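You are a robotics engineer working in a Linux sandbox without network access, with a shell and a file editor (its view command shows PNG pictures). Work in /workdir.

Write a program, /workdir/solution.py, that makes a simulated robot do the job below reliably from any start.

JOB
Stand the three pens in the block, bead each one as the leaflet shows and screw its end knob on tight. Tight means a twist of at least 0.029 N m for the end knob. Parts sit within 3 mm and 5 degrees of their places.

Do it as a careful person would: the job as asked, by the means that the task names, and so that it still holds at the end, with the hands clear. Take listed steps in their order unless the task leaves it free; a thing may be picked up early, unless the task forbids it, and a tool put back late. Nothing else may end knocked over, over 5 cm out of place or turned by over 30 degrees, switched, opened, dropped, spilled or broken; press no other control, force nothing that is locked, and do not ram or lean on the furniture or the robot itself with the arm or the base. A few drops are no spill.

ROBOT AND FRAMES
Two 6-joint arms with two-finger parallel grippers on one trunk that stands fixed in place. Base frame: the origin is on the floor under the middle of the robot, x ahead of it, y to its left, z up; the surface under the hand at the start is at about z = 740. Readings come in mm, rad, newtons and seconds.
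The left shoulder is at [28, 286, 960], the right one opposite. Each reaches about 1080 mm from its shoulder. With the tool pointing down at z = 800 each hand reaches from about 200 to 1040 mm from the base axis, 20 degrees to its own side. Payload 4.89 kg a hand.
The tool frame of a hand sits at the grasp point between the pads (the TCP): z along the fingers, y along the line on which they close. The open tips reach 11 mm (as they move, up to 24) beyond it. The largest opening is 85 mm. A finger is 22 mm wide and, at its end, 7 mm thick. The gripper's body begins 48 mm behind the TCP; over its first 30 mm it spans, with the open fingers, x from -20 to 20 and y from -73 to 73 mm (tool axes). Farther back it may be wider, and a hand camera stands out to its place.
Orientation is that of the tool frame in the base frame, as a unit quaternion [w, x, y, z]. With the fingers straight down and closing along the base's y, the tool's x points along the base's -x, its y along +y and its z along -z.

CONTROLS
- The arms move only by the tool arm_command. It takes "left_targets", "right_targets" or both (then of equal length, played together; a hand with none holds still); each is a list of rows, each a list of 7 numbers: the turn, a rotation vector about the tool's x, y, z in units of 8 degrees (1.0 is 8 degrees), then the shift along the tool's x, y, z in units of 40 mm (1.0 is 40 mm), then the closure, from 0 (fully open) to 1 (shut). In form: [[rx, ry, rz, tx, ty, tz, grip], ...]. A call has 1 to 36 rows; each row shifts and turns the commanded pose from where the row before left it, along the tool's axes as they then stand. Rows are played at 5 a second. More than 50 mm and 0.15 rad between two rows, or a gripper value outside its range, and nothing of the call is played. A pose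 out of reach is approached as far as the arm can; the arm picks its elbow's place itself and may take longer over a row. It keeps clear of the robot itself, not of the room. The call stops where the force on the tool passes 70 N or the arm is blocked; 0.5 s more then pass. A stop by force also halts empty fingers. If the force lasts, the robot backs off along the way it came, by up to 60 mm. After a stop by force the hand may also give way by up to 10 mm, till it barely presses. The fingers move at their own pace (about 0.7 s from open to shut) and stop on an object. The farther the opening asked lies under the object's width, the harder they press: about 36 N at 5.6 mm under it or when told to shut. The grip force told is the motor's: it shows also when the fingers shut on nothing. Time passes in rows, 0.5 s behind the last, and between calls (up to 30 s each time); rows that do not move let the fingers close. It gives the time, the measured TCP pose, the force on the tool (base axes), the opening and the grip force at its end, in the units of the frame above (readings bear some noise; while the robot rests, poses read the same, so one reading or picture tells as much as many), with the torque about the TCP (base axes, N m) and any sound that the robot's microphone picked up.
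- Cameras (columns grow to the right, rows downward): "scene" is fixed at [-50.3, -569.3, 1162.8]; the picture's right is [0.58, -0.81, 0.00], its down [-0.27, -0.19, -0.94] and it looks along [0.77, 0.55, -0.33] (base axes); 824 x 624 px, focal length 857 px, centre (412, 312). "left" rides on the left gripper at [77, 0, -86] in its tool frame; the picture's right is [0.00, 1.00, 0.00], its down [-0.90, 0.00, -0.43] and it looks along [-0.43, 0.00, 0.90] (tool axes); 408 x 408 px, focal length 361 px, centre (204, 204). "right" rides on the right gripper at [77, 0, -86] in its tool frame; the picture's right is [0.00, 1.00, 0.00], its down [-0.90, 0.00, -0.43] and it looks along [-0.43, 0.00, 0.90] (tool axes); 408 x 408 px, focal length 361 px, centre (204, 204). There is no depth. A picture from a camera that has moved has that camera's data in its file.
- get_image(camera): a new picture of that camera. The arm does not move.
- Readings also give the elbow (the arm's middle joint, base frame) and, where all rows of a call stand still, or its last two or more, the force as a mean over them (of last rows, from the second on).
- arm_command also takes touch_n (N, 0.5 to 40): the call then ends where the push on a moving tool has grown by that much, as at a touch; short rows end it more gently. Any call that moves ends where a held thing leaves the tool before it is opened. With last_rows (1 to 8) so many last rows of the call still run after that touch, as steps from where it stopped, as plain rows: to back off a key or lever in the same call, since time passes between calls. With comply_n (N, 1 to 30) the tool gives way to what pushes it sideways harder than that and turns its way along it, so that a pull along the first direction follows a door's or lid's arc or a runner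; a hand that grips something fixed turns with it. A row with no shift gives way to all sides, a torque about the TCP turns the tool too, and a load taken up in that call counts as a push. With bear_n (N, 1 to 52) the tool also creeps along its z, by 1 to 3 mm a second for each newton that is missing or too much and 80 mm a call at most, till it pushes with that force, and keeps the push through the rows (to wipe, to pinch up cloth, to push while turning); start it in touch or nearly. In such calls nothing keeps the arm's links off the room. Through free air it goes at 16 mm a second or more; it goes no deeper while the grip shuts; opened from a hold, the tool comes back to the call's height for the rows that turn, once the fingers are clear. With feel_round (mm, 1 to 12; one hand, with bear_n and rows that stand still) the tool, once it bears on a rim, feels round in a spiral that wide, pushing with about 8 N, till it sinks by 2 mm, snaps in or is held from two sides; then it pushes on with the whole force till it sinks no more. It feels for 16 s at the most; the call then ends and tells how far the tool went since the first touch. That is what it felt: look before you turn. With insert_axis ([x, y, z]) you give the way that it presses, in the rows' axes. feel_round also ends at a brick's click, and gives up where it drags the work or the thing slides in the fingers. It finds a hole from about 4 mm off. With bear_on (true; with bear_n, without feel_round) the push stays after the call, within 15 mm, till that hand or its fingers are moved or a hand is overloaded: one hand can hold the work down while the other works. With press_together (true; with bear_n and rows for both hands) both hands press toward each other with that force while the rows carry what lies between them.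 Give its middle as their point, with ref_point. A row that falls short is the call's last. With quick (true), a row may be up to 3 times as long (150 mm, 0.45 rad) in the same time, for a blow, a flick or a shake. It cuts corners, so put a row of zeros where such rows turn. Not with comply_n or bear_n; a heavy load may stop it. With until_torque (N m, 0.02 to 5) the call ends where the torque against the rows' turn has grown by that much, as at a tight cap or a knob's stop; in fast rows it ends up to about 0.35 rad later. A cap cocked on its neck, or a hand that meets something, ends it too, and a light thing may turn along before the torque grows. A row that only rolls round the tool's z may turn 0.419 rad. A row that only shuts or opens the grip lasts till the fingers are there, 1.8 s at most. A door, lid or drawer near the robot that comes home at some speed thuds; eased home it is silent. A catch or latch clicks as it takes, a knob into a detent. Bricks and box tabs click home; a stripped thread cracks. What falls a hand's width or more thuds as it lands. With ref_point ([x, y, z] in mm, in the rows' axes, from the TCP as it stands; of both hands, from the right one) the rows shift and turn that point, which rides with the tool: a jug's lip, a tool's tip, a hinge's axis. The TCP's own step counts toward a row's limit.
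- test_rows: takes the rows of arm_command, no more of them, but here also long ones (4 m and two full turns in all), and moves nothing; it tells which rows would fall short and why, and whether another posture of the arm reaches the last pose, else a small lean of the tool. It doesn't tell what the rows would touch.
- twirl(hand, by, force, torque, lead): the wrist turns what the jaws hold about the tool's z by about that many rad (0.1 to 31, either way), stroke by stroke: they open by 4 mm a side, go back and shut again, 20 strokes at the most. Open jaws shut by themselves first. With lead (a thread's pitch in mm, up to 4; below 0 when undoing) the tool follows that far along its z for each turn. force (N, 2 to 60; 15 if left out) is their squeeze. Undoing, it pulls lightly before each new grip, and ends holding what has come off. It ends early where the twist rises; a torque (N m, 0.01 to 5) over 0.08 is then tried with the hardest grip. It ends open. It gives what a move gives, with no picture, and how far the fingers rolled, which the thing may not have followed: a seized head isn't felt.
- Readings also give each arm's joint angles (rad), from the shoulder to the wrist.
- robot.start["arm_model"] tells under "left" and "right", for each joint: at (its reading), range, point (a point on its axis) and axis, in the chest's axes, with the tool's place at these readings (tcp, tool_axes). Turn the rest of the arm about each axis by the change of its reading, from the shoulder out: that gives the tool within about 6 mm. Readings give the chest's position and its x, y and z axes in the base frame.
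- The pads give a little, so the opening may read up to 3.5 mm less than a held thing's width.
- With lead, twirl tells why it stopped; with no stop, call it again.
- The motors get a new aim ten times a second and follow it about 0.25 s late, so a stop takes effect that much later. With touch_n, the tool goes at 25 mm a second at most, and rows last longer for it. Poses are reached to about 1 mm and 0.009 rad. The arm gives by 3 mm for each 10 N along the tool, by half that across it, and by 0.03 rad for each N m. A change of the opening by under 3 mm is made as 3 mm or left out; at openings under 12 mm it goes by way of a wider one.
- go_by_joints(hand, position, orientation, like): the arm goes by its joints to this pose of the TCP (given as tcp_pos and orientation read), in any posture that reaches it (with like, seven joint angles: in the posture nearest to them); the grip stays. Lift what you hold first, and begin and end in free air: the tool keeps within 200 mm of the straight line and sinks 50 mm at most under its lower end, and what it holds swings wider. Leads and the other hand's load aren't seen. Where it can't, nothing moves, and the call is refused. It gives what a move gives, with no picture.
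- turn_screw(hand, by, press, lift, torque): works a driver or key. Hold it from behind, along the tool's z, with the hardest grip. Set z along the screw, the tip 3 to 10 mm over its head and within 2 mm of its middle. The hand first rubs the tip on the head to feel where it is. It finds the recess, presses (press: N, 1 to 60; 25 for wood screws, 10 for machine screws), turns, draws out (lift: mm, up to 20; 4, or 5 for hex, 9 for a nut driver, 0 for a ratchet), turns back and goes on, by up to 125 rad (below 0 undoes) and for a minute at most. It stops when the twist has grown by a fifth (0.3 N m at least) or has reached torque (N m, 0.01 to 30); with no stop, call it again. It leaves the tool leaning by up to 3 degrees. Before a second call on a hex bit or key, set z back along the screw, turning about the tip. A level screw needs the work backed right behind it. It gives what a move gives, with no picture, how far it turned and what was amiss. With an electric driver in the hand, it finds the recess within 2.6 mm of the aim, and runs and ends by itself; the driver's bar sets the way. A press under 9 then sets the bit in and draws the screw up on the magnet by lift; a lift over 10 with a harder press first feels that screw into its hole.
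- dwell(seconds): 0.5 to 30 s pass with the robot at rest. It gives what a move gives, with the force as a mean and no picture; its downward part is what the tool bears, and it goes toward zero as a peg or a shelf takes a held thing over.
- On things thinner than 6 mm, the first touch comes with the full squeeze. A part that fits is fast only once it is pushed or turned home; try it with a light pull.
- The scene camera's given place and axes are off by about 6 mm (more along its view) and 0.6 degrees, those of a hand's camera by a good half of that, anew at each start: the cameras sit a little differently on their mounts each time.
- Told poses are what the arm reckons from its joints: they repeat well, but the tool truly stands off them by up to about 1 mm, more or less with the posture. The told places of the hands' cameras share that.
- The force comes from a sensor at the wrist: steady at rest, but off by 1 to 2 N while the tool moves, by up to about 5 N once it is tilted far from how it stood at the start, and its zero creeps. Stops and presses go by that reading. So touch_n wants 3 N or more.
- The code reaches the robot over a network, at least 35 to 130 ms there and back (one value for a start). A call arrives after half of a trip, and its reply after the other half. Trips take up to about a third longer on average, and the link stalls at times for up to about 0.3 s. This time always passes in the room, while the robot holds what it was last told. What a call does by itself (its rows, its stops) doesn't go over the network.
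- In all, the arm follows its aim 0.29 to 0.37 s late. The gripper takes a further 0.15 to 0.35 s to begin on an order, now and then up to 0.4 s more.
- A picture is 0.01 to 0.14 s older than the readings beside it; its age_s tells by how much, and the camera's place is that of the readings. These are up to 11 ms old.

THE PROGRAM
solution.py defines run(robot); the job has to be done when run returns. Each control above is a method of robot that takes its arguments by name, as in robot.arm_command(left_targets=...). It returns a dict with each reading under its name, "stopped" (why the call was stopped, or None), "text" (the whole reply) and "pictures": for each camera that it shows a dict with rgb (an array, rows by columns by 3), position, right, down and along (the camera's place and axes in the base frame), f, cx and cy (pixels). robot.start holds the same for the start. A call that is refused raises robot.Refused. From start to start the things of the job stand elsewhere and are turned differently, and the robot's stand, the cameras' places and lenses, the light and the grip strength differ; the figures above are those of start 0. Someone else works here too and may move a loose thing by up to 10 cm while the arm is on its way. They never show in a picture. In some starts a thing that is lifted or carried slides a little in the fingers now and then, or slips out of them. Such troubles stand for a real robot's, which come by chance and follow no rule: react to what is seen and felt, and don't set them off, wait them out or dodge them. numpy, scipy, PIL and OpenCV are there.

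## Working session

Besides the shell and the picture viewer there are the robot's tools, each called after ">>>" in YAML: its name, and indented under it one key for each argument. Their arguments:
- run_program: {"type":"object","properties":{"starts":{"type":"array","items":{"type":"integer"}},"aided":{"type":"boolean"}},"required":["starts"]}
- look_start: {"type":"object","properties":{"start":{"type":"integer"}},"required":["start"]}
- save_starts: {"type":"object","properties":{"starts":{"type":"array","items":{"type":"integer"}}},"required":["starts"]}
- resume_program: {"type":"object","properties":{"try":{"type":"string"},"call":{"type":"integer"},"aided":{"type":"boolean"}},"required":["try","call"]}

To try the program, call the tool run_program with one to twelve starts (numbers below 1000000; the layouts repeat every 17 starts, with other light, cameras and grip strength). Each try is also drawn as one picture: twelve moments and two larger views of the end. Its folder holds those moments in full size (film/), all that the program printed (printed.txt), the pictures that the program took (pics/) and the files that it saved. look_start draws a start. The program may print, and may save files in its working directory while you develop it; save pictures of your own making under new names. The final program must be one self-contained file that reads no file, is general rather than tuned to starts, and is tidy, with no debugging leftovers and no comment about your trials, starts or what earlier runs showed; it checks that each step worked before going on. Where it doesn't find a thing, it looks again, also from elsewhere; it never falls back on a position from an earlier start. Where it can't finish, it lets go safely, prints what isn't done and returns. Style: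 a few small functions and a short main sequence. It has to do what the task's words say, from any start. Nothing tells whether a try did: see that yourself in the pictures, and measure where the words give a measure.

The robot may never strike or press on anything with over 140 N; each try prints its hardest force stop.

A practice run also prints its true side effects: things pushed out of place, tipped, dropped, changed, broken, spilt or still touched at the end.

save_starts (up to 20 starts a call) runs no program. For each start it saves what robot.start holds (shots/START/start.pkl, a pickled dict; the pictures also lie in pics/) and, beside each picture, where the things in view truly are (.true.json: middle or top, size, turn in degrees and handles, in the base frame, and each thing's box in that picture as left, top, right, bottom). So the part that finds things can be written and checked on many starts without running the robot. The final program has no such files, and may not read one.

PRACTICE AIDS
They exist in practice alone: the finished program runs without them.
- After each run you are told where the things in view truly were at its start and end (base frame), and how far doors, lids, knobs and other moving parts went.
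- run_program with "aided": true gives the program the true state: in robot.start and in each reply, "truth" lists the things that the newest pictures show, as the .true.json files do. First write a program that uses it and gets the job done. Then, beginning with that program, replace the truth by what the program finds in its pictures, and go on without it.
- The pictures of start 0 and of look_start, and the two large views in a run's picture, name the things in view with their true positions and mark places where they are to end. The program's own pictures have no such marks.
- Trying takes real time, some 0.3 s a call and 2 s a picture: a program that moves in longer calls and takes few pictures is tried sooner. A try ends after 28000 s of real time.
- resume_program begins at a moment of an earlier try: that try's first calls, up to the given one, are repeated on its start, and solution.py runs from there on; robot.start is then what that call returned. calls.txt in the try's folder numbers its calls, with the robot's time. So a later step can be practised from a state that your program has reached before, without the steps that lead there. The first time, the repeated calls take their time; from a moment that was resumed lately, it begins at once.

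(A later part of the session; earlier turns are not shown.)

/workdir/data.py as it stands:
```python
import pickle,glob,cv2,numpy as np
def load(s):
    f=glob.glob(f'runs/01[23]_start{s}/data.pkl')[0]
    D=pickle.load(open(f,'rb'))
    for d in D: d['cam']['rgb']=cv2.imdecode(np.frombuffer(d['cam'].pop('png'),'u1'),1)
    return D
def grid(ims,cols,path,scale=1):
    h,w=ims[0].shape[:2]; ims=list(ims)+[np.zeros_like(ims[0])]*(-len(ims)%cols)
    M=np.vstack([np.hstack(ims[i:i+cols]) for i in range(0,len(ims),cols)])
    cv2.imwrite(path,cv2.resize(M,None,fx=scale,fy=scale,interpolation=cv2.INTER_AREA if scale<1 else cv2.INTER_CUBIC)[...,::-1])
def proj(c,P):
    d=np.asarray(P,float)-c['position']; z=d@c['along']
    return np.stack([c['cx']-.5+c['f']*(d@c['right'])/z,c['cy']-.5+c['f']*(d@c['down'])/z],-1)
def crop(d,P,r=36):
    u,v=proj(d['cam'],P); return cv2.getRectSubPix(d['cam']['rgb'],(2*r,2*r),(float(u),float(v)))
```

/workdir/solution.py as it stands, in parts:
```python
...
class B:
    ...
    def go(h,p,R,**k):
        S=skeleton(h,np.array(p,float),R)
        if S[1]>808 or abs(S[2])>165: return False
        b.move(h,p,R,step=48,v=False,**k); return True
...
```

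View /workdir/v/a.png

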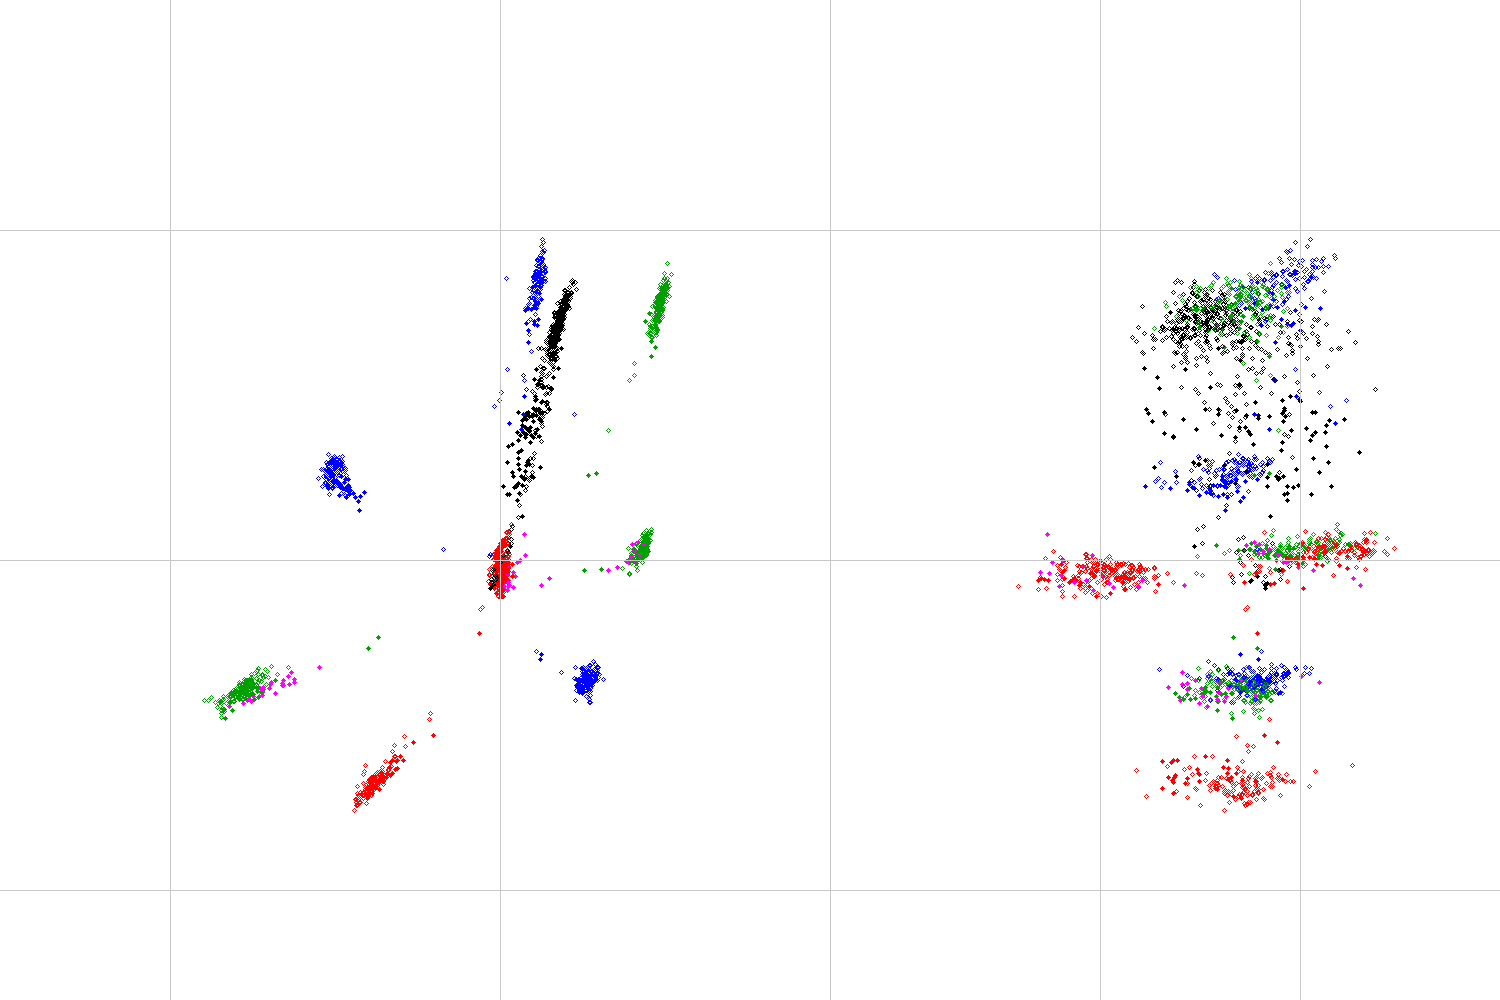

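```bash
mkdir -p /workdir/src && cd /workdir && cat > src/a_base.py <<'E'
"""Stand three beadable pens in their block, bead them as the leaflet shows, screw the end knobs tight.

Lengths are in mm and angles in degrees, in the base frame unless said otherwise.
"""
from collections import namedtuple
from itertools import product

import cv2
import numpy as np
from scipy.optimize import least_squares
from scipy.spatial.transform import Rotation

# The leaflet: the pens from left to right as seen from the heart, their beads from the bottom up.
LEAFLET = {"pink": ("white", "pink", "purple"),
           "teal": ("yellow", "teal", "black"),
           "black": ("orange", "blue", "green")}
KNOB = "brass"

# Colours as log ratios to a grey ground: lightness, red over green, yellow over blue.
COLOURS = {"white": (.15, 0, .02), "black": (-1., 0, -.03), "blue": (-.35, -.37, -.66),
           "pink": (-.05, .43, .03), "teal": (-.35, -.76, -.39), "orange": (-.3, .48, .77),
           "yellow": (-.1, .115, .85), "green": (-.35, -.5, .26), "purple": (-.25, .26, -.36),
           "brass": (-.35, .18, .7), "walnut": (-.8, .3, .3)}

X, Y, UP = np.eye(3)
TABLE, MAT_TOP, BLOCK_TOP = 740., 748., 787.
BLOCK_SIZE, MAT_SIZE = np.array([190., 71., 47.]), np.array([260., 220., 9.])
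HOLES = np.outer([-1, 0, 1], 62 * X)
SEAT = BLOCK_TOP - 40
BARREL, COLLAR, PEN_LENGTH = (15., 80.), 82., 135.    # from the pen's tip


class Trouble(Exception):
    """A step did not come out as it should."""


# ---------------------------------------------------------------- geometry

def unit(v):
    return v / np.maximum(np.linalg.norm(v, axis=-1, keepdims=True), 1e-9)


def turn(degrees):
    """The rotation matrix of a rotation vector."""
    return cv2.Rodrigues(np.radians(np.asarray(degrees, float)))[0]


def level(heading):
    """Level unit vectors with these headings."""
    a = np.radians(heading)
    return np.stack([np.cos(a), np.sin(a), 0 * a], -1)


def bearing(v):
    return np.degrees(np.arctan2(v[1], v[0]))


def slant(v):
    """The angle between a unit vector and the vertical."""
    return np.degrees(np.arccos(np.clip(v[2], -1, 1)))


def leaning(heading, tilt):
    """The rotation that leans the vertical by tilt toward heading."""
    return turn(tilt * level(heading + 90.))


class Pose:
    def __init__(self, p, axes=np.eye(3)):
        self.p, self.axes = np.array(p, float), axes
        self.x, self.y, self.z = axes.T

    def __call__(self, points):
        return self.p + points @ self.axes.T

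    def local(self, points):
        return (points - self.p) @ self.axes

    def moved(self, shift, rotation=(0, 0, 0)):
        return Pose(self.p + shift, turn(rotation) @ self.axes)


Shape = namedtuple("Shape", "points width height sides")


def lathe(profile, sides=24):
    """A convex body from (height, radius) pairs about its z."""
    ring = level(np.arange(sides) * 360 / sides)
    points = np.vstack([z * UP + r * ring for z, r in profile])
    return Shape(points, 2 * points[:, 1].max(), np.ptp(points[:, 2]), sides)


def ball(radius, height):
    top = np.arcsin(height / 2 / radius)
    return lathe([(radius * np.sin(a), radius * np.cos(a)) for a in np.linspace(-top, top, 11)])


SMALL, LARGE = ball(8, 14), ball(10, 18)
HEXAGON = lathe([(-7, 7), (-4, 10), (4, 10), (7, 7)], 6)
SHAPES = {"white": SMALL, "black": SMALL, "blue": SMALL, "pink": LARGE, "teal": LARGE, "orange": LARGE,
          "yellow": HEXAGON, "green": HEXAGON, "purple": HEXAGON, KNOB: lathe([(-7, 6), (4.5, 6), (7, 4)])}
BARREL_SHAPE = lathe([(BARREL[0], 5), (BARREL[1], 5)])
HOLE_SHAPE = lathe([(0, 5.5)])
E
cat > src/b_view.py <<'E'


# ---------------------------------------------------------------- pictures

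def finger_points(opening):
    """Points on the outside of the finger at +y, in the tool frame."""
    inner = opening / 2
    drop = 57 - np.sqrt(57 ** 2 - (inner - 5) ** 2)
    depth, half_x, outer = np.array([(-48, 20, 55 - .6 * inner), (-22, 15, 31), (0, 11.5, 18),
                                     (17, 11, 14), (18, 11, 8), (24, 11, 7)]).T
    rim = np.array([(x, y) for x in np.linspace(-1, 1, 7) for y in np.linspace(0, 1, 4) if abs(x) == 1 or y in (0, 1)])
    return np.vstack([np.c_[rim[:, 0] * np.interp(z, depth, half_x), inner + rim[:, 1] * np.interp(z, depth, outer),
                            np.full(len(rim), z - drop)] for z in (24, 21, 17, 12, 6, 0, -7, -14, -22, -30, -39, -48)])


class View:
    """A hand camera's picture in log colours. Its arm's mount is the camera's true pose in the told one."""

    def __init__(self, picture, arm):
        self.arm, self.tool = arm, arm.pose
        self.told = Pose(picture["position"], np.array([picture["right"], picture["down"], picture["along"]]).T)
        self.f, self.centre = picture["f"], np.array([picture["cx"], picture["cy"]]) - .5
        r, g, b = np.moveaxis(np.log(cv2.GaussianBlur(picture["rgb"].astype("f"), (0, 0), .6) + 12), -1, 0)
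        self.image = np.stack([(r + g + b) / 3, r - g, (r + g) / 2 - b], -1)
        self.free = np.ones(r.shape, "f")
        for side in (1, -1):
            finger = self.project(self.tool(finger_points(arm.gap) * [1, side, 1]))
            cv2.fillConvexPoly(self.free, cv2.convexHull(finger.astype("i")), 0)
        self.free = cv2.erode(self.free, np.ones((13, 13)))
        ground = self.image[self.free > 0][::7]
        grey = (np.hypot(ground[:, 1], ground[:, 2]) < .4) & (ground[:, 0] >= np.quantile(ground[:, 0], .9) - .7)
        self.image -= np.median(ground[grey] if grey.any() else ground, 0)

    @property
    def eye(self):
        return self.told(self.arm.mount.p)

    def project(self, points):
        q = self.arm.mount.local(self.told.local(points))
        return self.centre + self.f * q[..., :2] / np.maximum(q[..., 2:], 1)

    def read(self, pixels, image=None):
        """The image's values at these pixel places, zero outside it."""
        image = self.image if image is None else image
        flat = pixels.reshape(-1, pixels.shape[-2] if pixels.ndim > 2 else 1, 2).astype("f")
        return cv2.remap(image, flat, None, cv2.INTER_LINEAR).reshape(pixels.shape[:-1] + image.shape[2:])

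    def colours(self, points):
        return self.read(self.project(points))

    def shows(self, points):
        return self.read(self.project(points), self.free) > .99


def likeness(values, colour):
    """How well these log colours agree with a named colour, from 0 to 1."""
    light, *chroma = COLOURS[colour]
    strength = np.hypot(*chroma)
    u, v = np.array(chroma) / strength
    dl, da, db = np.moveaxis(values - np.float32(COLOURS[colour]), -1, 0)
    if colour == "black":
        dl = np.maximum(dl, 0)
    return np.exp(-.5 * ((dl / (.3 if strength < .1 else .6)) ** 2 + ((da * u + db * v) / (.12 + .2 * strength)) ** 2
                         + ((db * u - da * v) / .1) ** 2))


def contrast(a, b):
    """The difference of two log colours; lightness counts for less, since shadows change it."""
    d = (a - b) ** 2
    return np.sqrt(.25 * d[..., 0] + d[..., 1] + d[..., 2])


def outline(view, pose, shape, count=48):
    """Body points along the shape's outline in a view, with their pixel places and outward normals."""
    pixels = view.project(pose(shape.points))
    order = cv2.convexHull(pixels.astype("f"), returnPoints=False)[:, 0]
    start, end = order, np.roll(order, -1)
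    sides = pixels[end] - pixels[start]
    along = np.r_[0, np.cumsum(np.linalg.norm(sides, axis=1))]
    place = np.interp((np.arange(count) + .5) * along[-1] / count, along, np.arange(len(along)))
    k, share = place.astype(int), place[:, None] % 1
    points = (1 - share) * shape.points[start[k]] + share * shape.points[end[k]]
    return points, view.project(pose(points)), unit(sides[k][:, ::-1] * [1, -1])


def edges(view, pixels, normals, colour, reach):
    """How far along each normal the colour ends, and a weight for each of these edges."""
    steps = np.arange(-reach - 2, reach + 2.01, .5)
    values = view.read(pixels[:, None] + steps[:, None] * normals[:, None])
    like = likeness(values, colour)
    strength = contrast(values[:, 5:-3], values[:, 3:-5]) * (like[:, :-8] + .02) * (1 - .8 * like[:, 8:])
    steps = steps[4:-4]
    best = (strength * np.exp(-.5 * (steps / reach) ** 2)).argmax(1)
    near = strength ** 3 * (abs(steps - steps[best, None]) < 1.1) + 1e-18
    peak = strength.max(1)
    weight = np.minimum(peak / (np.median(peak) + 1e-6), 1) * (peak > .003)
    return near @ steps / near.sum(1), weight * (view.read(pixels, view.free) > .99)


def fit_outline(views, pose, shape, colour, slack, reaches=(7, 4, 3, 2, 2)):
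    """Move a shape until its outline lies on the colour's edges in all views.

    slack is how far each of the three shifts and three turns is expected to go.
    Returns the pose and the share of the outline that found an edge.
    """
    slack = np.asarray(slack, float)
    for reach in reaches:
        rows, found = [], []
        for view in views:
            points, pixels, normals = outline(view, pose, shape)
            probes = [view.project(pose.moved(d[:3], d[3:])(points)) for d in .1 * np.eye(6)]
            rows.append(np.einsum("knd,nd->nk", probes - pixels, normals) * 10 * slack)
            found.append(edges(view, pixels, normals, colour, reach))
        slope, (offset, weight) = np.vstack(rows), np.hstack(found)
        step = np.zeros(6)
        for spread in (reach, reach / 2, .7, .5):
            w = weight / (1 + ((offset - slope @ step) / spread) ** 2)
            step = np.linalg.solve(slope.T * w @ slope + np.eye(6), slope.T * w @ offset)
        pose = pose.moved(*(step * slack).reshape(2, 3))
    return pose, np.mean((weight > .1) * np.exp(-.5 * ((offset - slope @ step) / .6) ** 2))
E
cat > mk.py <<'E'
import glob,sys
s=''.join(open(f).read() for f in sorted(glob.glob('/workdir/src/[a-y]_*.py')))
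open('/workdir/core.py','w').write(s)
if len(sys.argv)>1:
    open('/workdir/solution.py','w').write(s+''.join('\n\n'+open(f).read() for f in sys.argv[1:] if f!='final'))
E
cat > off.py <<'E'
from core import *
from data import load,grid
import pickle,types
def fake(d,mounts):
    h=d['hand']; r=d['read']; q=r[h+'_orientation']
    a=types.SimpleNamespace(pose=Pose(r[h+'_tcp_pos'],Rotation.from_quat([*q[1:],q[0]]).as_matrix()),gap=r[h+'_finger_gap'],mount=Pose((0,0,0)),name=h)
    v=View(d['cam'],a); v.arm=mounts[h]; v.rgb=d['cam']['rgb']; v.tag=d['tag']; v.truth=d['truth']; v.hand=h
    return v
def views(s,cal=True):
    m={h:types.SimpleNamespace(mount=Pose((0,0,0)),name=h) for h in('left','right')}
    V=[fake(d,m) for d in load(s)]
    if cal:
        C=pickle.load(open('mounts.pkl','rb'))
        for h in m: m[h].mount=Pose(*C[s,h])
    return V,m
def draw(v,pose,shape,r=32,k=4,extra=()):
    c=v.project(pose(shape.points.mean(0)))
    im=cv2.resize(cv2.getRectSubPix(v.rgb,(2*r,2*r),tuple(map(float,c))),None,fx=k,fy=k,interpolation=cv2.INTER_CUBIC)
    _,px,n=outline(v,pose,shape)
    for p in list(px)+[v.project(e) for e in extra]: cv2.circle(im,tuple(np.round((p-c+r)*k-.5).astype(int)),1,(255,0,0),-1)
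    return im
E
python mk.py && cat > a.py <<'E'
from off import *
out={}
for s in range(17):
    V,m=views(s,False); blk=[t for v in V for t in v.truth if t['name']=='pen block'][0]
    B=Pose([*blk['centre'][:2],787],turn([0,0,blk['yaw']]))
    for h in m:
        obs=[];qs=[]
        for v in V:
            if v.hand==h and v.tag in('calib','over'):
                for H in HOLES:
                    if not v.shows(B(H)+8*level(np.arange(0,360,90.))).all(): continue
                    p,q=fit_outline([v],Pose(B(H)),HOLE_SHAPE,'black',(5,5,0,0,0,0),(12,7,4,2,2)); qs.append(q)
                    if q>.4: obs.append((v,H,v.project(p.p)))
        def f(x):
            m[h].mount=Pose(x[:3],turn(x[3:6])); b=B.moved(x[6:9],x[9]*UP)
            return np.concatenate([v.project(b(H))-uv for v,H,uv in obs]+[.3*x/[2.5,2.5,4,.25,.25,.25,9,9,1,5]])
        a=least_squares(f,np.zeros(10),loss='soft_l1',f_scale=.3); f(a.x)
        out[s,h]=(m[h].mount.p,m[h].mount.axes)
        print(s,h[0],len(obs),len(qs),np.round(np.quantile(qs,[0,.2,.5]),2),'rms %.2f'%a.fun[:-10].std(),np.round(a.x,2))
pickle.dump(out,open('mounts.pkl','wb'))
E
time python a.py
```

```text
0 l 26 30 [0.13 0.79 0.93] rms 0.27 [-0.8  -0.11  4.   -0.17  0.19  0.16  0.4  -0.19 -0.3  -0.21]
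0 r 26 30 [0.13 0.46 0.61] rms 0.38 [ 1.55 -1.03 -7.56 -0.3   0.08 -0.37 -0.33  0.22  0.57 -0.14]
1 l 20 26 [0.1  0.31 0.83] rms 0.20 [ 1.34 -0.1  11.68  0.18 -0.23  0.05  0.58  1.57  0.11  0.35]
1 r 20 26 [0.15 0.32 0.87] rms 0.40 [ 4.5  -1.18  5.22  0.24 -0.25  0.05 -0.7   1.28 -0.2   0.46]
2 l 25 32 [0.12 0.23 0.76] rms 0.22 [-1.87  2.08 -5.7   0.38  0.09 -0.01 -0.1   0.01 -0.21 -0.32]
2 r 21 30 [0.1  0.15 0.93] rms 0.26 [-3.63  3.96  1.6   0.16  0.01 -0.05 -0.59 -0.86  0.33 -0.23]
3 l 23 28 [0.13 0.8  0.94] rms 0.14 [-1.8   0.56  2.51  0.05  0.1   0.21 -1.03 -0.11 -0.81  0.07]
3 r 6 6 [0.77 0.8  0.83] rms 0.05 [-0.75 -0.66 -4.44  0.13  0.01  0.05 -0.36  0.52 -0.04  0.25]
4 l 24 32 [0.12 0.21 0.67] rms 0.20 [-1.01 -3.35  5.77 -0.06 -0.15 -0.07 -0.51 -0.88 -0.21  0.11]
4 r 24 28 [0.11 0.86 0.94] rms 0.21 [-0.9  -0.68  3.66 -0.01 -0.11  0.04  0.55 -1.17  1.64  0.21]
5 l 27 31 [0.12 0.63 0.92] rms 0.39 [ 2.08 -0.48  2.76 -0.21 -0.04 -0.21  0.35 -1.02 -0.65  0.08]
5 r 10 24 [0.1  0.11 0.15] rms 0.25 [-3.66  0.62 -4.12 -0.07 -0.01  0.3   0.1   0.51  0.26 -0.17]
6 l 13 30 [0.08 0.17 0.35] rms 0.46 [-2.15 -0.22  1.01  0.31  0.09  0.23  0.34  1.2  -0.2   0.12]
6 r 21 30 [0.13 0.22 0.76] rms 0.40 [ 1.91 -1.84 -4.67  0.15  0.08  0.01  0.1   0.55  1.62  0.52]
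7 l 25 30 [0.17 0.47 0.76] rms 0.51 [ 0.46 -2.28  4.15  0.08 -0.03 -0.22 -1.07 -1.51 -1.14 -0.2 ]
7 r 24 24 [0.7  0.83 0.92] rms 0.15 [-0.93  2.51  5.39 -0.03  0.26 -0.27 -0.32 -1.39  0.51 -0.34]
8 l 20 30 [0.13 0.18 0.71] rms 0.37 [ 2.01  1.27 -1.32 -0.28 -0.07  0.01 -0.27  0.02 -0.22  0.45]
8 r 26 30 [0.14 0.64 0.8 ] rms 0.27 [-0.27 -0.5  -5.73 -0.17 -0.36 -0.25  0.37 -1.27  0.55  0.33]
9 l 22 30 [0.15 0.39 0.76] rms 0.37 [ 0.11 -0.88  5.16 -0.22 -0.06 -0.19 -1.48 -0.74 -1.06 -0.42]
9 r 24 30 [0.06 0.46 0.61] rms 0.25 [ 1.62  0.19 -2.86 -0.2  -0.07  0.1   0.04 -1.44  1.19 -0.52]
10 l 22 30 [0.14 0.23 0.68] rms 0.56 [ 0.67 -2.07 -5.49 -0.46  0.02 -0.25  0.75 -0.61  0.14 -0.11]
10 r 29 32 [0.15 0.55 0.67] rms 0.35 [ 1.28  1.69  2.17  0.24 -0.27  0.16  0.15  0.71  0.64  0.12]
11 l 22 26 [0.15 0.46 0.65] rms 0.28 [ 0.56 -2.38 -0.74 -0.23 -0.22 -0.07  0.4  -0.26 -0.89  0.44]
11 r 28 30 [0.16 0.55 0.65] rms 0.28 [ 0.16  1.47  2.95  0.02 -0.22  0.18  1.12 -0.02  1.1   0.46]
12 l 26 30 [0.13 0.54 0.88] rms 0.24 [ 1.36 -1.25  5.24 -0.   -0.37 -0.01  0.17  0.82 -0.28 -0.53]
12 r 25 30 [0.12 0.51 0.61] rms 0.25 [-0.34 -4.87 -3.39 -0.3  -0.33 -0.15 -0.41  0.14  0.74 -0.39]
13 l 21 32 [0.13 0.32 0.53] rms 0.36 [ 1.55  1.76 -0.87 -0.36 -0.37 -0.09  0.19 -1.78 -0.74 -0.66]
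13 r 5 29 [0.06 0.11 0.14] rms 0.02 [-4.28 -4.47 -3.9   0.07 -0.17 -0.01  1.2  -0.4   0.29 -0.52]
14 l 18 33 [0.08 0.12 0.73] rms 0.19 [-2.09  4.54  2.94  0.38  0.08  0.11  0.7   0.8   0.03  0.17]
14 r 13 24 [0.15 0.27 0.42] rms 0.49 [ 1.62  0.95 -2.38 -0.06 -0.2  -0.24 -1.25  1.31 -0.11  0.97]
15 l 27 31 [0.14 0.75 0.94] rms 0.30 [-0.4   1.75  1.15  0.11  0.05 -0.03  0.69 -0.79  0.09 -0.29]
15 r 19 25 [0.06 0.36 0.55] rms 0.20 [ 2.31 -1.11 -1.2  -0.02  0.01  0.1   0.62 -0.42  0.39 -0.56]
16 l 14 25 [0.12 0.23 0.62] rms 0.17 [-2.71 -1.87  4.85  0.09  0.18 -0.03  0.89 -0.7  -0.04  0.53]
16 r 20 29 [0.12 0.17 0.63] rms 0.18 [ 1.41 -1.52  1.23  0.01  0.26 -0.01  0.6   0.76  0.93  0.31]
real	0m9.814s
user	0m9.568s
sys	0m0.359s
```

```bash
cd /workdir && cat > a.py <<'E'
from off import *
ims=[]
for s in (0,1,6,13,14):
    V,m=views(s); blk=[t for v in V for t in v.truth if t['name']=='pen block'][0]
    B=Pose([*blk['centre'][:2],787],turn([0,0,blk['yaw']]))
    ring=level(np.arange(0,360,20.))
    for v in [v for v in V if v.tag=='calib'][::2][:8]:
        ims.append(draw(v,B,HOLE_SHAPE,24))
    print(s,[np.round(np.median([v.colours(B(r*ring)) for v in V if v.tag=='calib'],(0,1)),2) for r in(2,12,25)])
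grid(ims,8,'v/a.png')
E
python a.py
```

```text
0 [array([-2.05,  0.3 ,  0.26], dtype=float32), array([-0.79,  0.22,  0.23], dtype=float32), array([-0.81,  0.22,  0.24], dtype=float32)]
1 [array([-2.26,  0.31,  0.22], dtype=float32), array([-0.89,  0.24,  0.25], dtype=float32), array([-0.91,  0.24,  0.26], dtype=float32)]
6 [array([-2.18,  0.29,  0.19], dtype=float32), array([-0.86,  0.21,  0.2 ], dtype=float32), array([-0.87,  0.21,  0.22], dtype=float32)]
13 [array([-2.05,  0.3 ,  0.27], dtype=float32), array([-0.8 ,  0.22,  0.24], dtype=float32), array([-0.83,  0.22,  0.24], dtype=float32)]
14 [array([-2.06,  0.28,  0.21], dtype=float32), array([-0.82,  0.22,  0.23], dtype=float32), array([-0.83,  0.23,  0.24], dtype=float32)]
```

View /workdir/v/a.png

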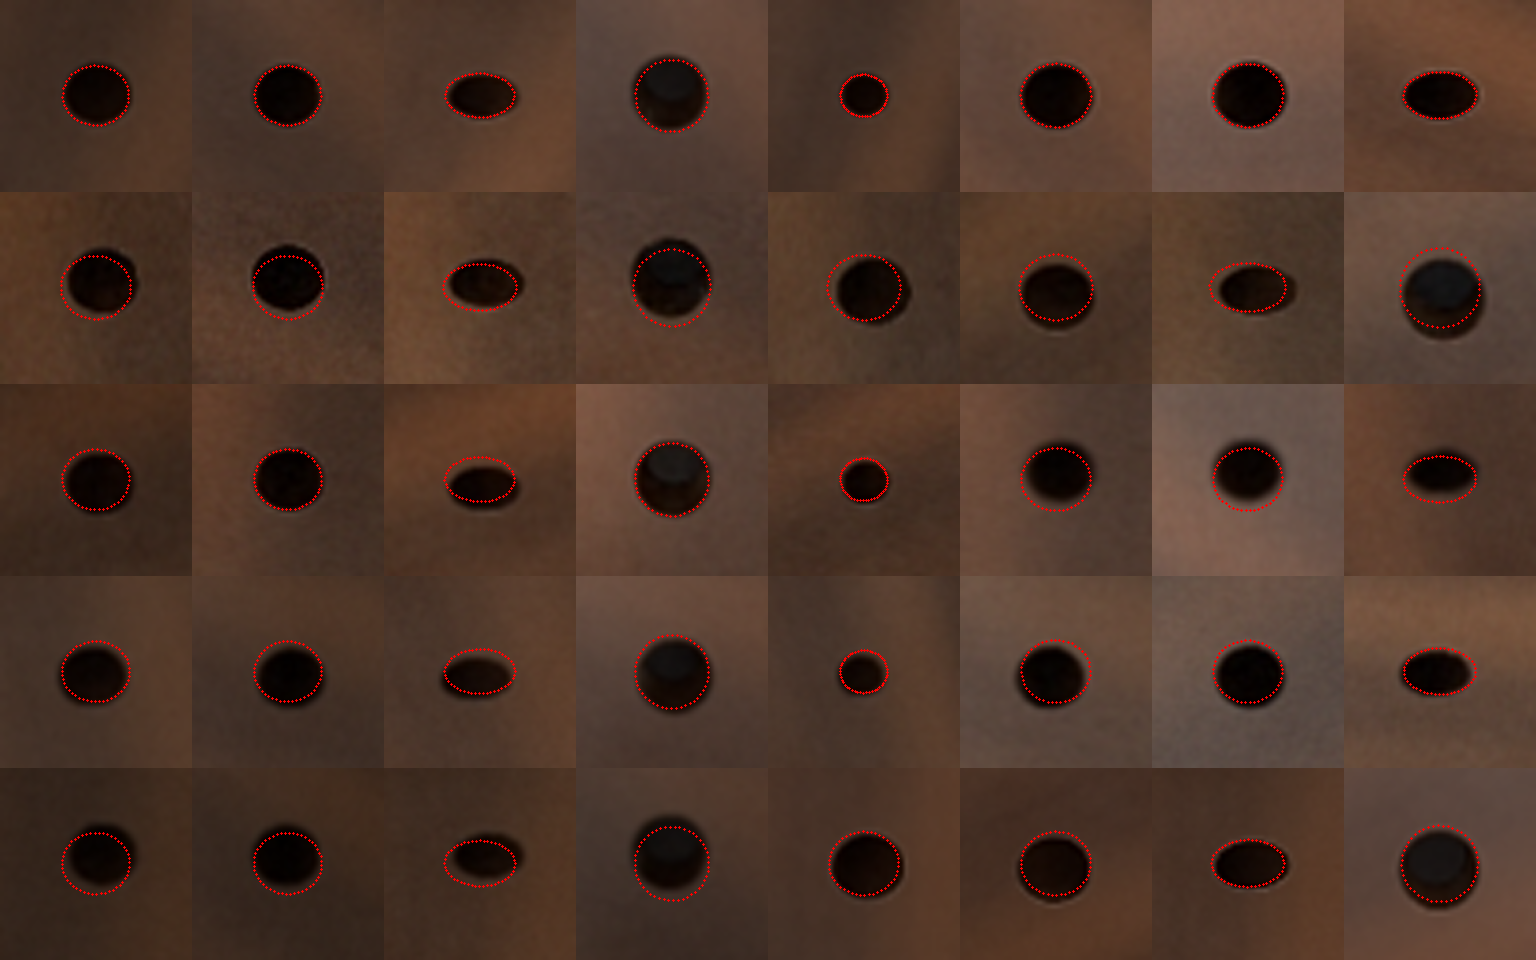

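```bash
cd /workdir && sed -i 's/"brass": (-.35, .18, .7), "walnut": (-.8, .3, .3)}/"brass": (-.35, .18, .7), "walnut": (-.83, .22, .24)}/; /^HOLE_SHAPE/d' src/a_base.py && cat > src/c_find.py <<'E'


def grid(xs, ys, z=0.):
    x, y = np.meshgrid(xs, ys, indexing="ij")
    return np.stack([x, y, np.full(x.shape, z)], -1)


# ---------------------------------------------------------------- finding things on the table

CELL = 2.
PLAN = grid(np.arange(300, 1000, CELL), np.arange(-520, 520, CELL))


def mosaic(views, height):
    """The plane at this height seen from above, each place from the view that faces it best."""
    points = PLAN + height * UP
    facing = np.array([view.shows(points) * unit(view.eye - points)[..., 2] for view in views])
    best = facing.argmax(0)
    return sum(view.colours(points) * ((best == k) & (facing[k] > 0))[..., None] for k, view in enumerate(views))


def shifted(image, offset):
    return np.roll(image, tuple(-np.round(offset[:2] / CELL).astype(int)), (0, 1))


def best_match(score, headings, height):
    """The pose at which score(axes), a map over the plan, is highest, and that score."""
    peaks = []
    for heading in headings:
        values = score(turn(heading * UP))
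        peaks.append((values.max(), values.argmax(), heading))
    value, cell, heading = max(peaks)
    return Pose(PLAN.reshape(-1, 3)[cell] + height * UP, turn(heading * UP)), value


def find_block(views):
    """The middle of the block's top: three dark holes in a row, each ringed by walnut."""
    plan = mosaic(views, BLOCK_TOP)
    light, wood = cv2.blur(plan[..., 0], (3, 3)), likeness(cv2.blur(plan, (3, 3)), "walnut")
    ring = 11 * level(np.arange(0, 360, 45))
    dark = np.min([shifted(light, d) for d in ring], 0) - light
    holes = cv2.dilate(np.clip(dark, 0, 1) * np.mean([shifted(wood, d) for d in ring], 0), np.ones((3, 3)))
    block, score = best_match(lambda axes: sum(np.sqrt(shifted(holes, axes @ d)) for d in HOLES) / 3,
                              np.arange(0, 180, 2), BLOCK_TOP)
    if score < .55:
        raise Trouble("the block is not in sight")
    return block


def hole_pixel(view, place):
    """Where the middle of an empty hole near this place is in the picture, or None."""
    patch = grid(*2 * [np.arange(-10, 10.1, .25)])
    ring = level(np.arange(0, 360, 15))
    light = cv2.blur(view.colours(place + patch)[..., 0], (25, 25))
    place = place + patch.reshape(-1, 3)[light.argmin()]
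    for _ in range(4):
        wood = np.median(view.colours(place + 8.5 * ring)[:, 0])
        dark = np.clip((.7 - np.exp(view.colours(place + patch)[..., 0] - wood)) / .2, 0, 1)
        dark *= np.linalg.norm(patch, axis=-1) < 7
        place = place + np.tensordot(dark, patch, 2) / (dark.sum() + 1e-9)
    if 70 < dark.sum() / 16 < 115 and view.shows(place + 8 * ring).all():
        return view.project(place)


def sight_holes(views, block):
    return [(view, hole, pixel) for view in views for hole in HOLES
            if (pixel := hole_pixel(view, block(hole))) is not None]


def calibrate(arm, views, block):
    """Fit the camera's mount and the block's pose to the holes as they are seen from several sides."""
    seen = sight_holes(views, block)

    def misfit(x):
        arm.mount = Pose(x[:3], turn(x[3:6]))
        pose = block.moved(x[6:9], x[9] * UP)
        return np.concatenate([view.project(pose(hole)) - pixel for view, hole, pixel in seen]
                              + [.2 * x / [2.5, 2.5, 4, .25, .25, .25, 9, 9, 1, 5]])
    x = least_squares(misfit, np.zeros(10), loss="soft_l1", f_scale=.3).x
    if len(seen) < 12 or np.median(abs(misfit(x)[:-10])) > .4:
        arm.mount = Pose((0, 0, 0))
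        raise Trouble(f"the {arm.name} camera does not see the block's holes well")
    return block.moved(x[6:9], x[9] * UP)
E
python mk.py && cat > a.py <<'E'
from off import *
out={}
for s in range(17):
    V,m=views(s,False); blk=[t for v in V for t in v.truth if t['name']=='pen block'][0]
    B=Pose([*blk['centre'][:2],787],turn([0,0,blk['yaw']]))
    try: b=find_block([v for v in V if v.tag=='over']); print(s,'block',np.round(b.p-B.p),round((bearing(b.x)-blk['yaw']+90)%180-90))
    except Trouble as e: print(s,e); b=B
    for h in m:
        vs=[v for v in V if v.hand==h and v.tag in('calib','over')]
        try:
            p=calibrate(m[h],vs,b); seen=sight_holes(vs,p)
            print('   ',h[0],len(seen),'rms %.2f'%np.std([v.project(p(H))-uv for v,H,uv in seen]),np.round(m[h].mount.p,1),np.round(p.p-B.p,1))
        except Trouble as e: print('   ',e)
        out[s,h]=(m[h].mount.p,m[h].mount.axes)
pickle.dump(out,open('mounts.pkl','wb'))
E
time python a.py
```

```text
0 block [-1. -4.  0.] 0
    l 30 rms 0.21 [-1.   0.1  3.9] [ 0.3 -0.2 -0.4]
    r 30 rms 0.19 [ 1.  -0.8 -7.6] [-0.5  0.1  0.5]
1 block [2. 1. 0.] 6
    l 26 rms 0.15 [ 1.5  0.1 11.6] [ 0.5  1.5 -0.2]
    r 25 rms 0.23 [ 4.1 -0.5  5. ] [-0.8  1.1  0. ]
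2 block [-1. -1.  0.] 0
    l 32 rms 0.18 [-2.   2.4 -5.9] [-0.1 -0.  -0.3]
    r 30 rms 0.24 [-3.7  4.2  1.5] [-0.6 -0.9  0.3]
3 block [-3.  0.  0.] 2
    l 28 rms 0.14 [-2.   0.5  2.5] [-1.1 -0.2 -0.9]
    the right camera does not see the block's holes well
4 block [ 3. -1.  0.] 4
    l 32 rms 0.16 [-1.3 -3.5  5.8] [-0.6 -0.9 -0.2]
    r 28 rms 0.18 [-1.  -0.5  3.5] [ 0.6 -1.2  1.7]
5 block [-2. -3.  0.] 0
    l 31 rms 0.32 [ 2.1 -0.4  2.6] [ 0.2 -1.  -0.6]
    r 24 rms 0.32 [-5.1  1.5 -4.5] [ 0.1  0.4 -0.2]
6 block [1. 1. 0.] 0
    l 30 rms 0.19 [-1.6 -1.   0.3] [ 0.2  1.2 -0.4]
    r 30 rms 0.27 [ 1.4 -1.8 -5.1] [-0.   0.5  1.7]
7 block [ 0. -5.  0.] 2
    l 30 rms 0.12 [ 0.1 -2.4  4. ] [-1.2 -1.8 -1.4]
    r 22 rms 0.25 [-1.   3.1  5.1] [-0.4 -1.7  0.5]
8 block [-2.  0.  0.] 3
    l 30 rms 0.28 [ 0.8  1.5 -1.4] [-0.3 -0.  -0.4]
    r 30 rms 0.21 [-0.4 -0.3 -6. ] [ 0.3 -1.3  0.5]
9 block [-2. -3.  0.] 0
    l 30 rms 0.17 [ 0.1 -0.8  4.9] [-1.6 -0.8 -1. ]
    r 30 rms 0.19 [ 1.4  0.2 -2.8] [-0.1 -1.5  0.9]
10 block [ 0. -1.  0.] 3
    l 30 rms 0.18 [ 0.6 -1.8 -5.6] [ 0.6 -0.7 -0.1]
    r 32 rms 0.20 [1.3 2.4 1.9] [0.  0.6 0.4]
11 block [-1.  3.  0.] 3
    l 26 rms 0.15 [ 0.6 -2.3 -0.8] [ 0.3 -0.3 -1. ]
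    r 30 rms 0.16 [-0.2  1.5  3. ] [ 1.  -0.1  0.7]
12 block [1. 1. 0.] 3
    l 30 rms 0.15 [ 1.3 -1.1  4.8] [ 0.1  0.8 -0.3]
    r 30 rms 0.22 [-0.6 -5.  -3.3] [-0.5  0.1  0.3]
13 block [-5. -1.  0.] -2
    l 32 rms 0.22 [ 0.9  2.1 -1.1] [ 0.1 -1.8 -0.9]
    r 29 rms 0.13 [-4.3 -3.7 -3.9] [ 0.9 -0.9  1.3]
14 block [-1.  1.  0.] 5
    l 33 rms 0.13 [-2.1  5.1  2.9] [ 0.7  0.7 -0.1]
    r 24 rms 0.17 [ 2.   1.7 -2.8] [-1.5  0.7  0.2]
15 block [-2.  1.  0.] 3
    l 30 rms 0.24 [-0.1  1.5  1. ] [ 0.6 -0.8  0.2]
    r 25 rms 0.21 [ 1.8 -1.  -1.4] [ 0.5 -0.5  0.3]
16 block [ 1. -3.  0.] 1
    l 25 rms 0.19 [-2.6 -2.1  5. ] [ 0.8 -0.8 -0.3]
    r 29 rms 0.22 [ 1.1 -1.4  1.3] [0.4 0.7 0.6]
real	0m14.620s
user	0m14.478s
sys	0m0.376s
```

```bash
cd /workdir && cat > a.py <<'E'
from off import *
V,m=views(0)
def ortho(v,P): 
    uv=v.project(P).astype('f'); return cv2.remap(v.rgb,uv,None,cv2.INTER_CUBIC)
import core
# rim height by two-view agreement
pv=[v for v in V if v.tag[0]=='part']
for x0,y0,ax in ((560,-102,1),(560,-322,1),(415,-200,0),(672,-200,0)):
    for z in (748,749,750,751,752):
        t=np.arange(-14,14,.25); P=np.array([x0,y0,z])+np.outer(t,np.eye(3)[ax]); out=[]
        for v in V:
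            if v.hand=='right' and v.shows(P).all() and np.linalg.norm(v.eye-P[50])<260:
                b=v.colours(P)[:,2]; k=b>(b.max()+np.median(b))/2
                # inner and outer edges
                out.append((round(float(unit(v.eye-P[50])[ax]/unit(v.eye-P[50])[2]),2),t[k].min(),t[k].max()))
        if z==748: print(x0,y0,sorted([tuple(map(float,o)) for o in out]))
pens=sorted([t for v in V for t in v.truth if t['name']=='beadable pen'],key=lambda t:t['centre'][1])
t=[t for t in pens if abs(t['centre'][1]-267)<9][0]; Pn=Pose(t['centre'],turn([0,0,t['yaw']+90]))
ims=[]
for v in [v for v in V if v.tag in('pens','leaflet')]:
    for dz in (0,-14):
        im=ortho(v,Pn(core.grid(np.arange(90,-90,-.35),np.arange(95,-95,-.35),dz)))
        for k in range(-80,90,20):
            cv2.putText(im,str(k),(0,int((90-k)/.35)+3),0,.35,(255,0,0)); cv2.putText(im,str(k),(int((95-k)/.35)-8,510),0,.35,(255,0,0))
        ims.append(im)
from data import grid as G
G([ims[i] for i in(0,2,4,1,3,5)],3,'v/a.png')
E
python a.py
```

```text
560 -102 [(-0.84, -10.0, -5.75), (-0.77, -10.0, -5.5), (-0.56, -10.25, -5.5), (-0.51, -10.5, -6.0), (-0.34, -10.5, -5.5), (-0.17, -10.25, -5.0), (0.11, -10.5, -4.0), (0.33, -10.5, -3.25), (0.47, -10.75, -2.5)]
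560 -322 [(-0.16, -14.0, -9.0), (-0.11, -14.0, -8.75), (0.5, -14.0, -9.25), (0.5, -13.5, -8.5), (0.56, -13.25, -8.75), (0.87, -13.5, -9.5)]
415 -200 [(-0.14, 3.75, 10.0), (-0.13, 3.75, 10.25), (0.03, 5.0, 10.75), (0.04, 4.5, 10.0), (0.07, 4.25, 9.75), (0.07, 4.5, 10.0), (0.24, 5.25, 10.0), (0.24, 5.25, 10.25)]
672 -200 [(-0.96, 11.75, 13.75), (-0.66, 11.5, 13.75), (-0.54, 12.0, 13.75), (-0.49, 11.25, 13.75), (-0.37, 12.0, 13.75)]
```

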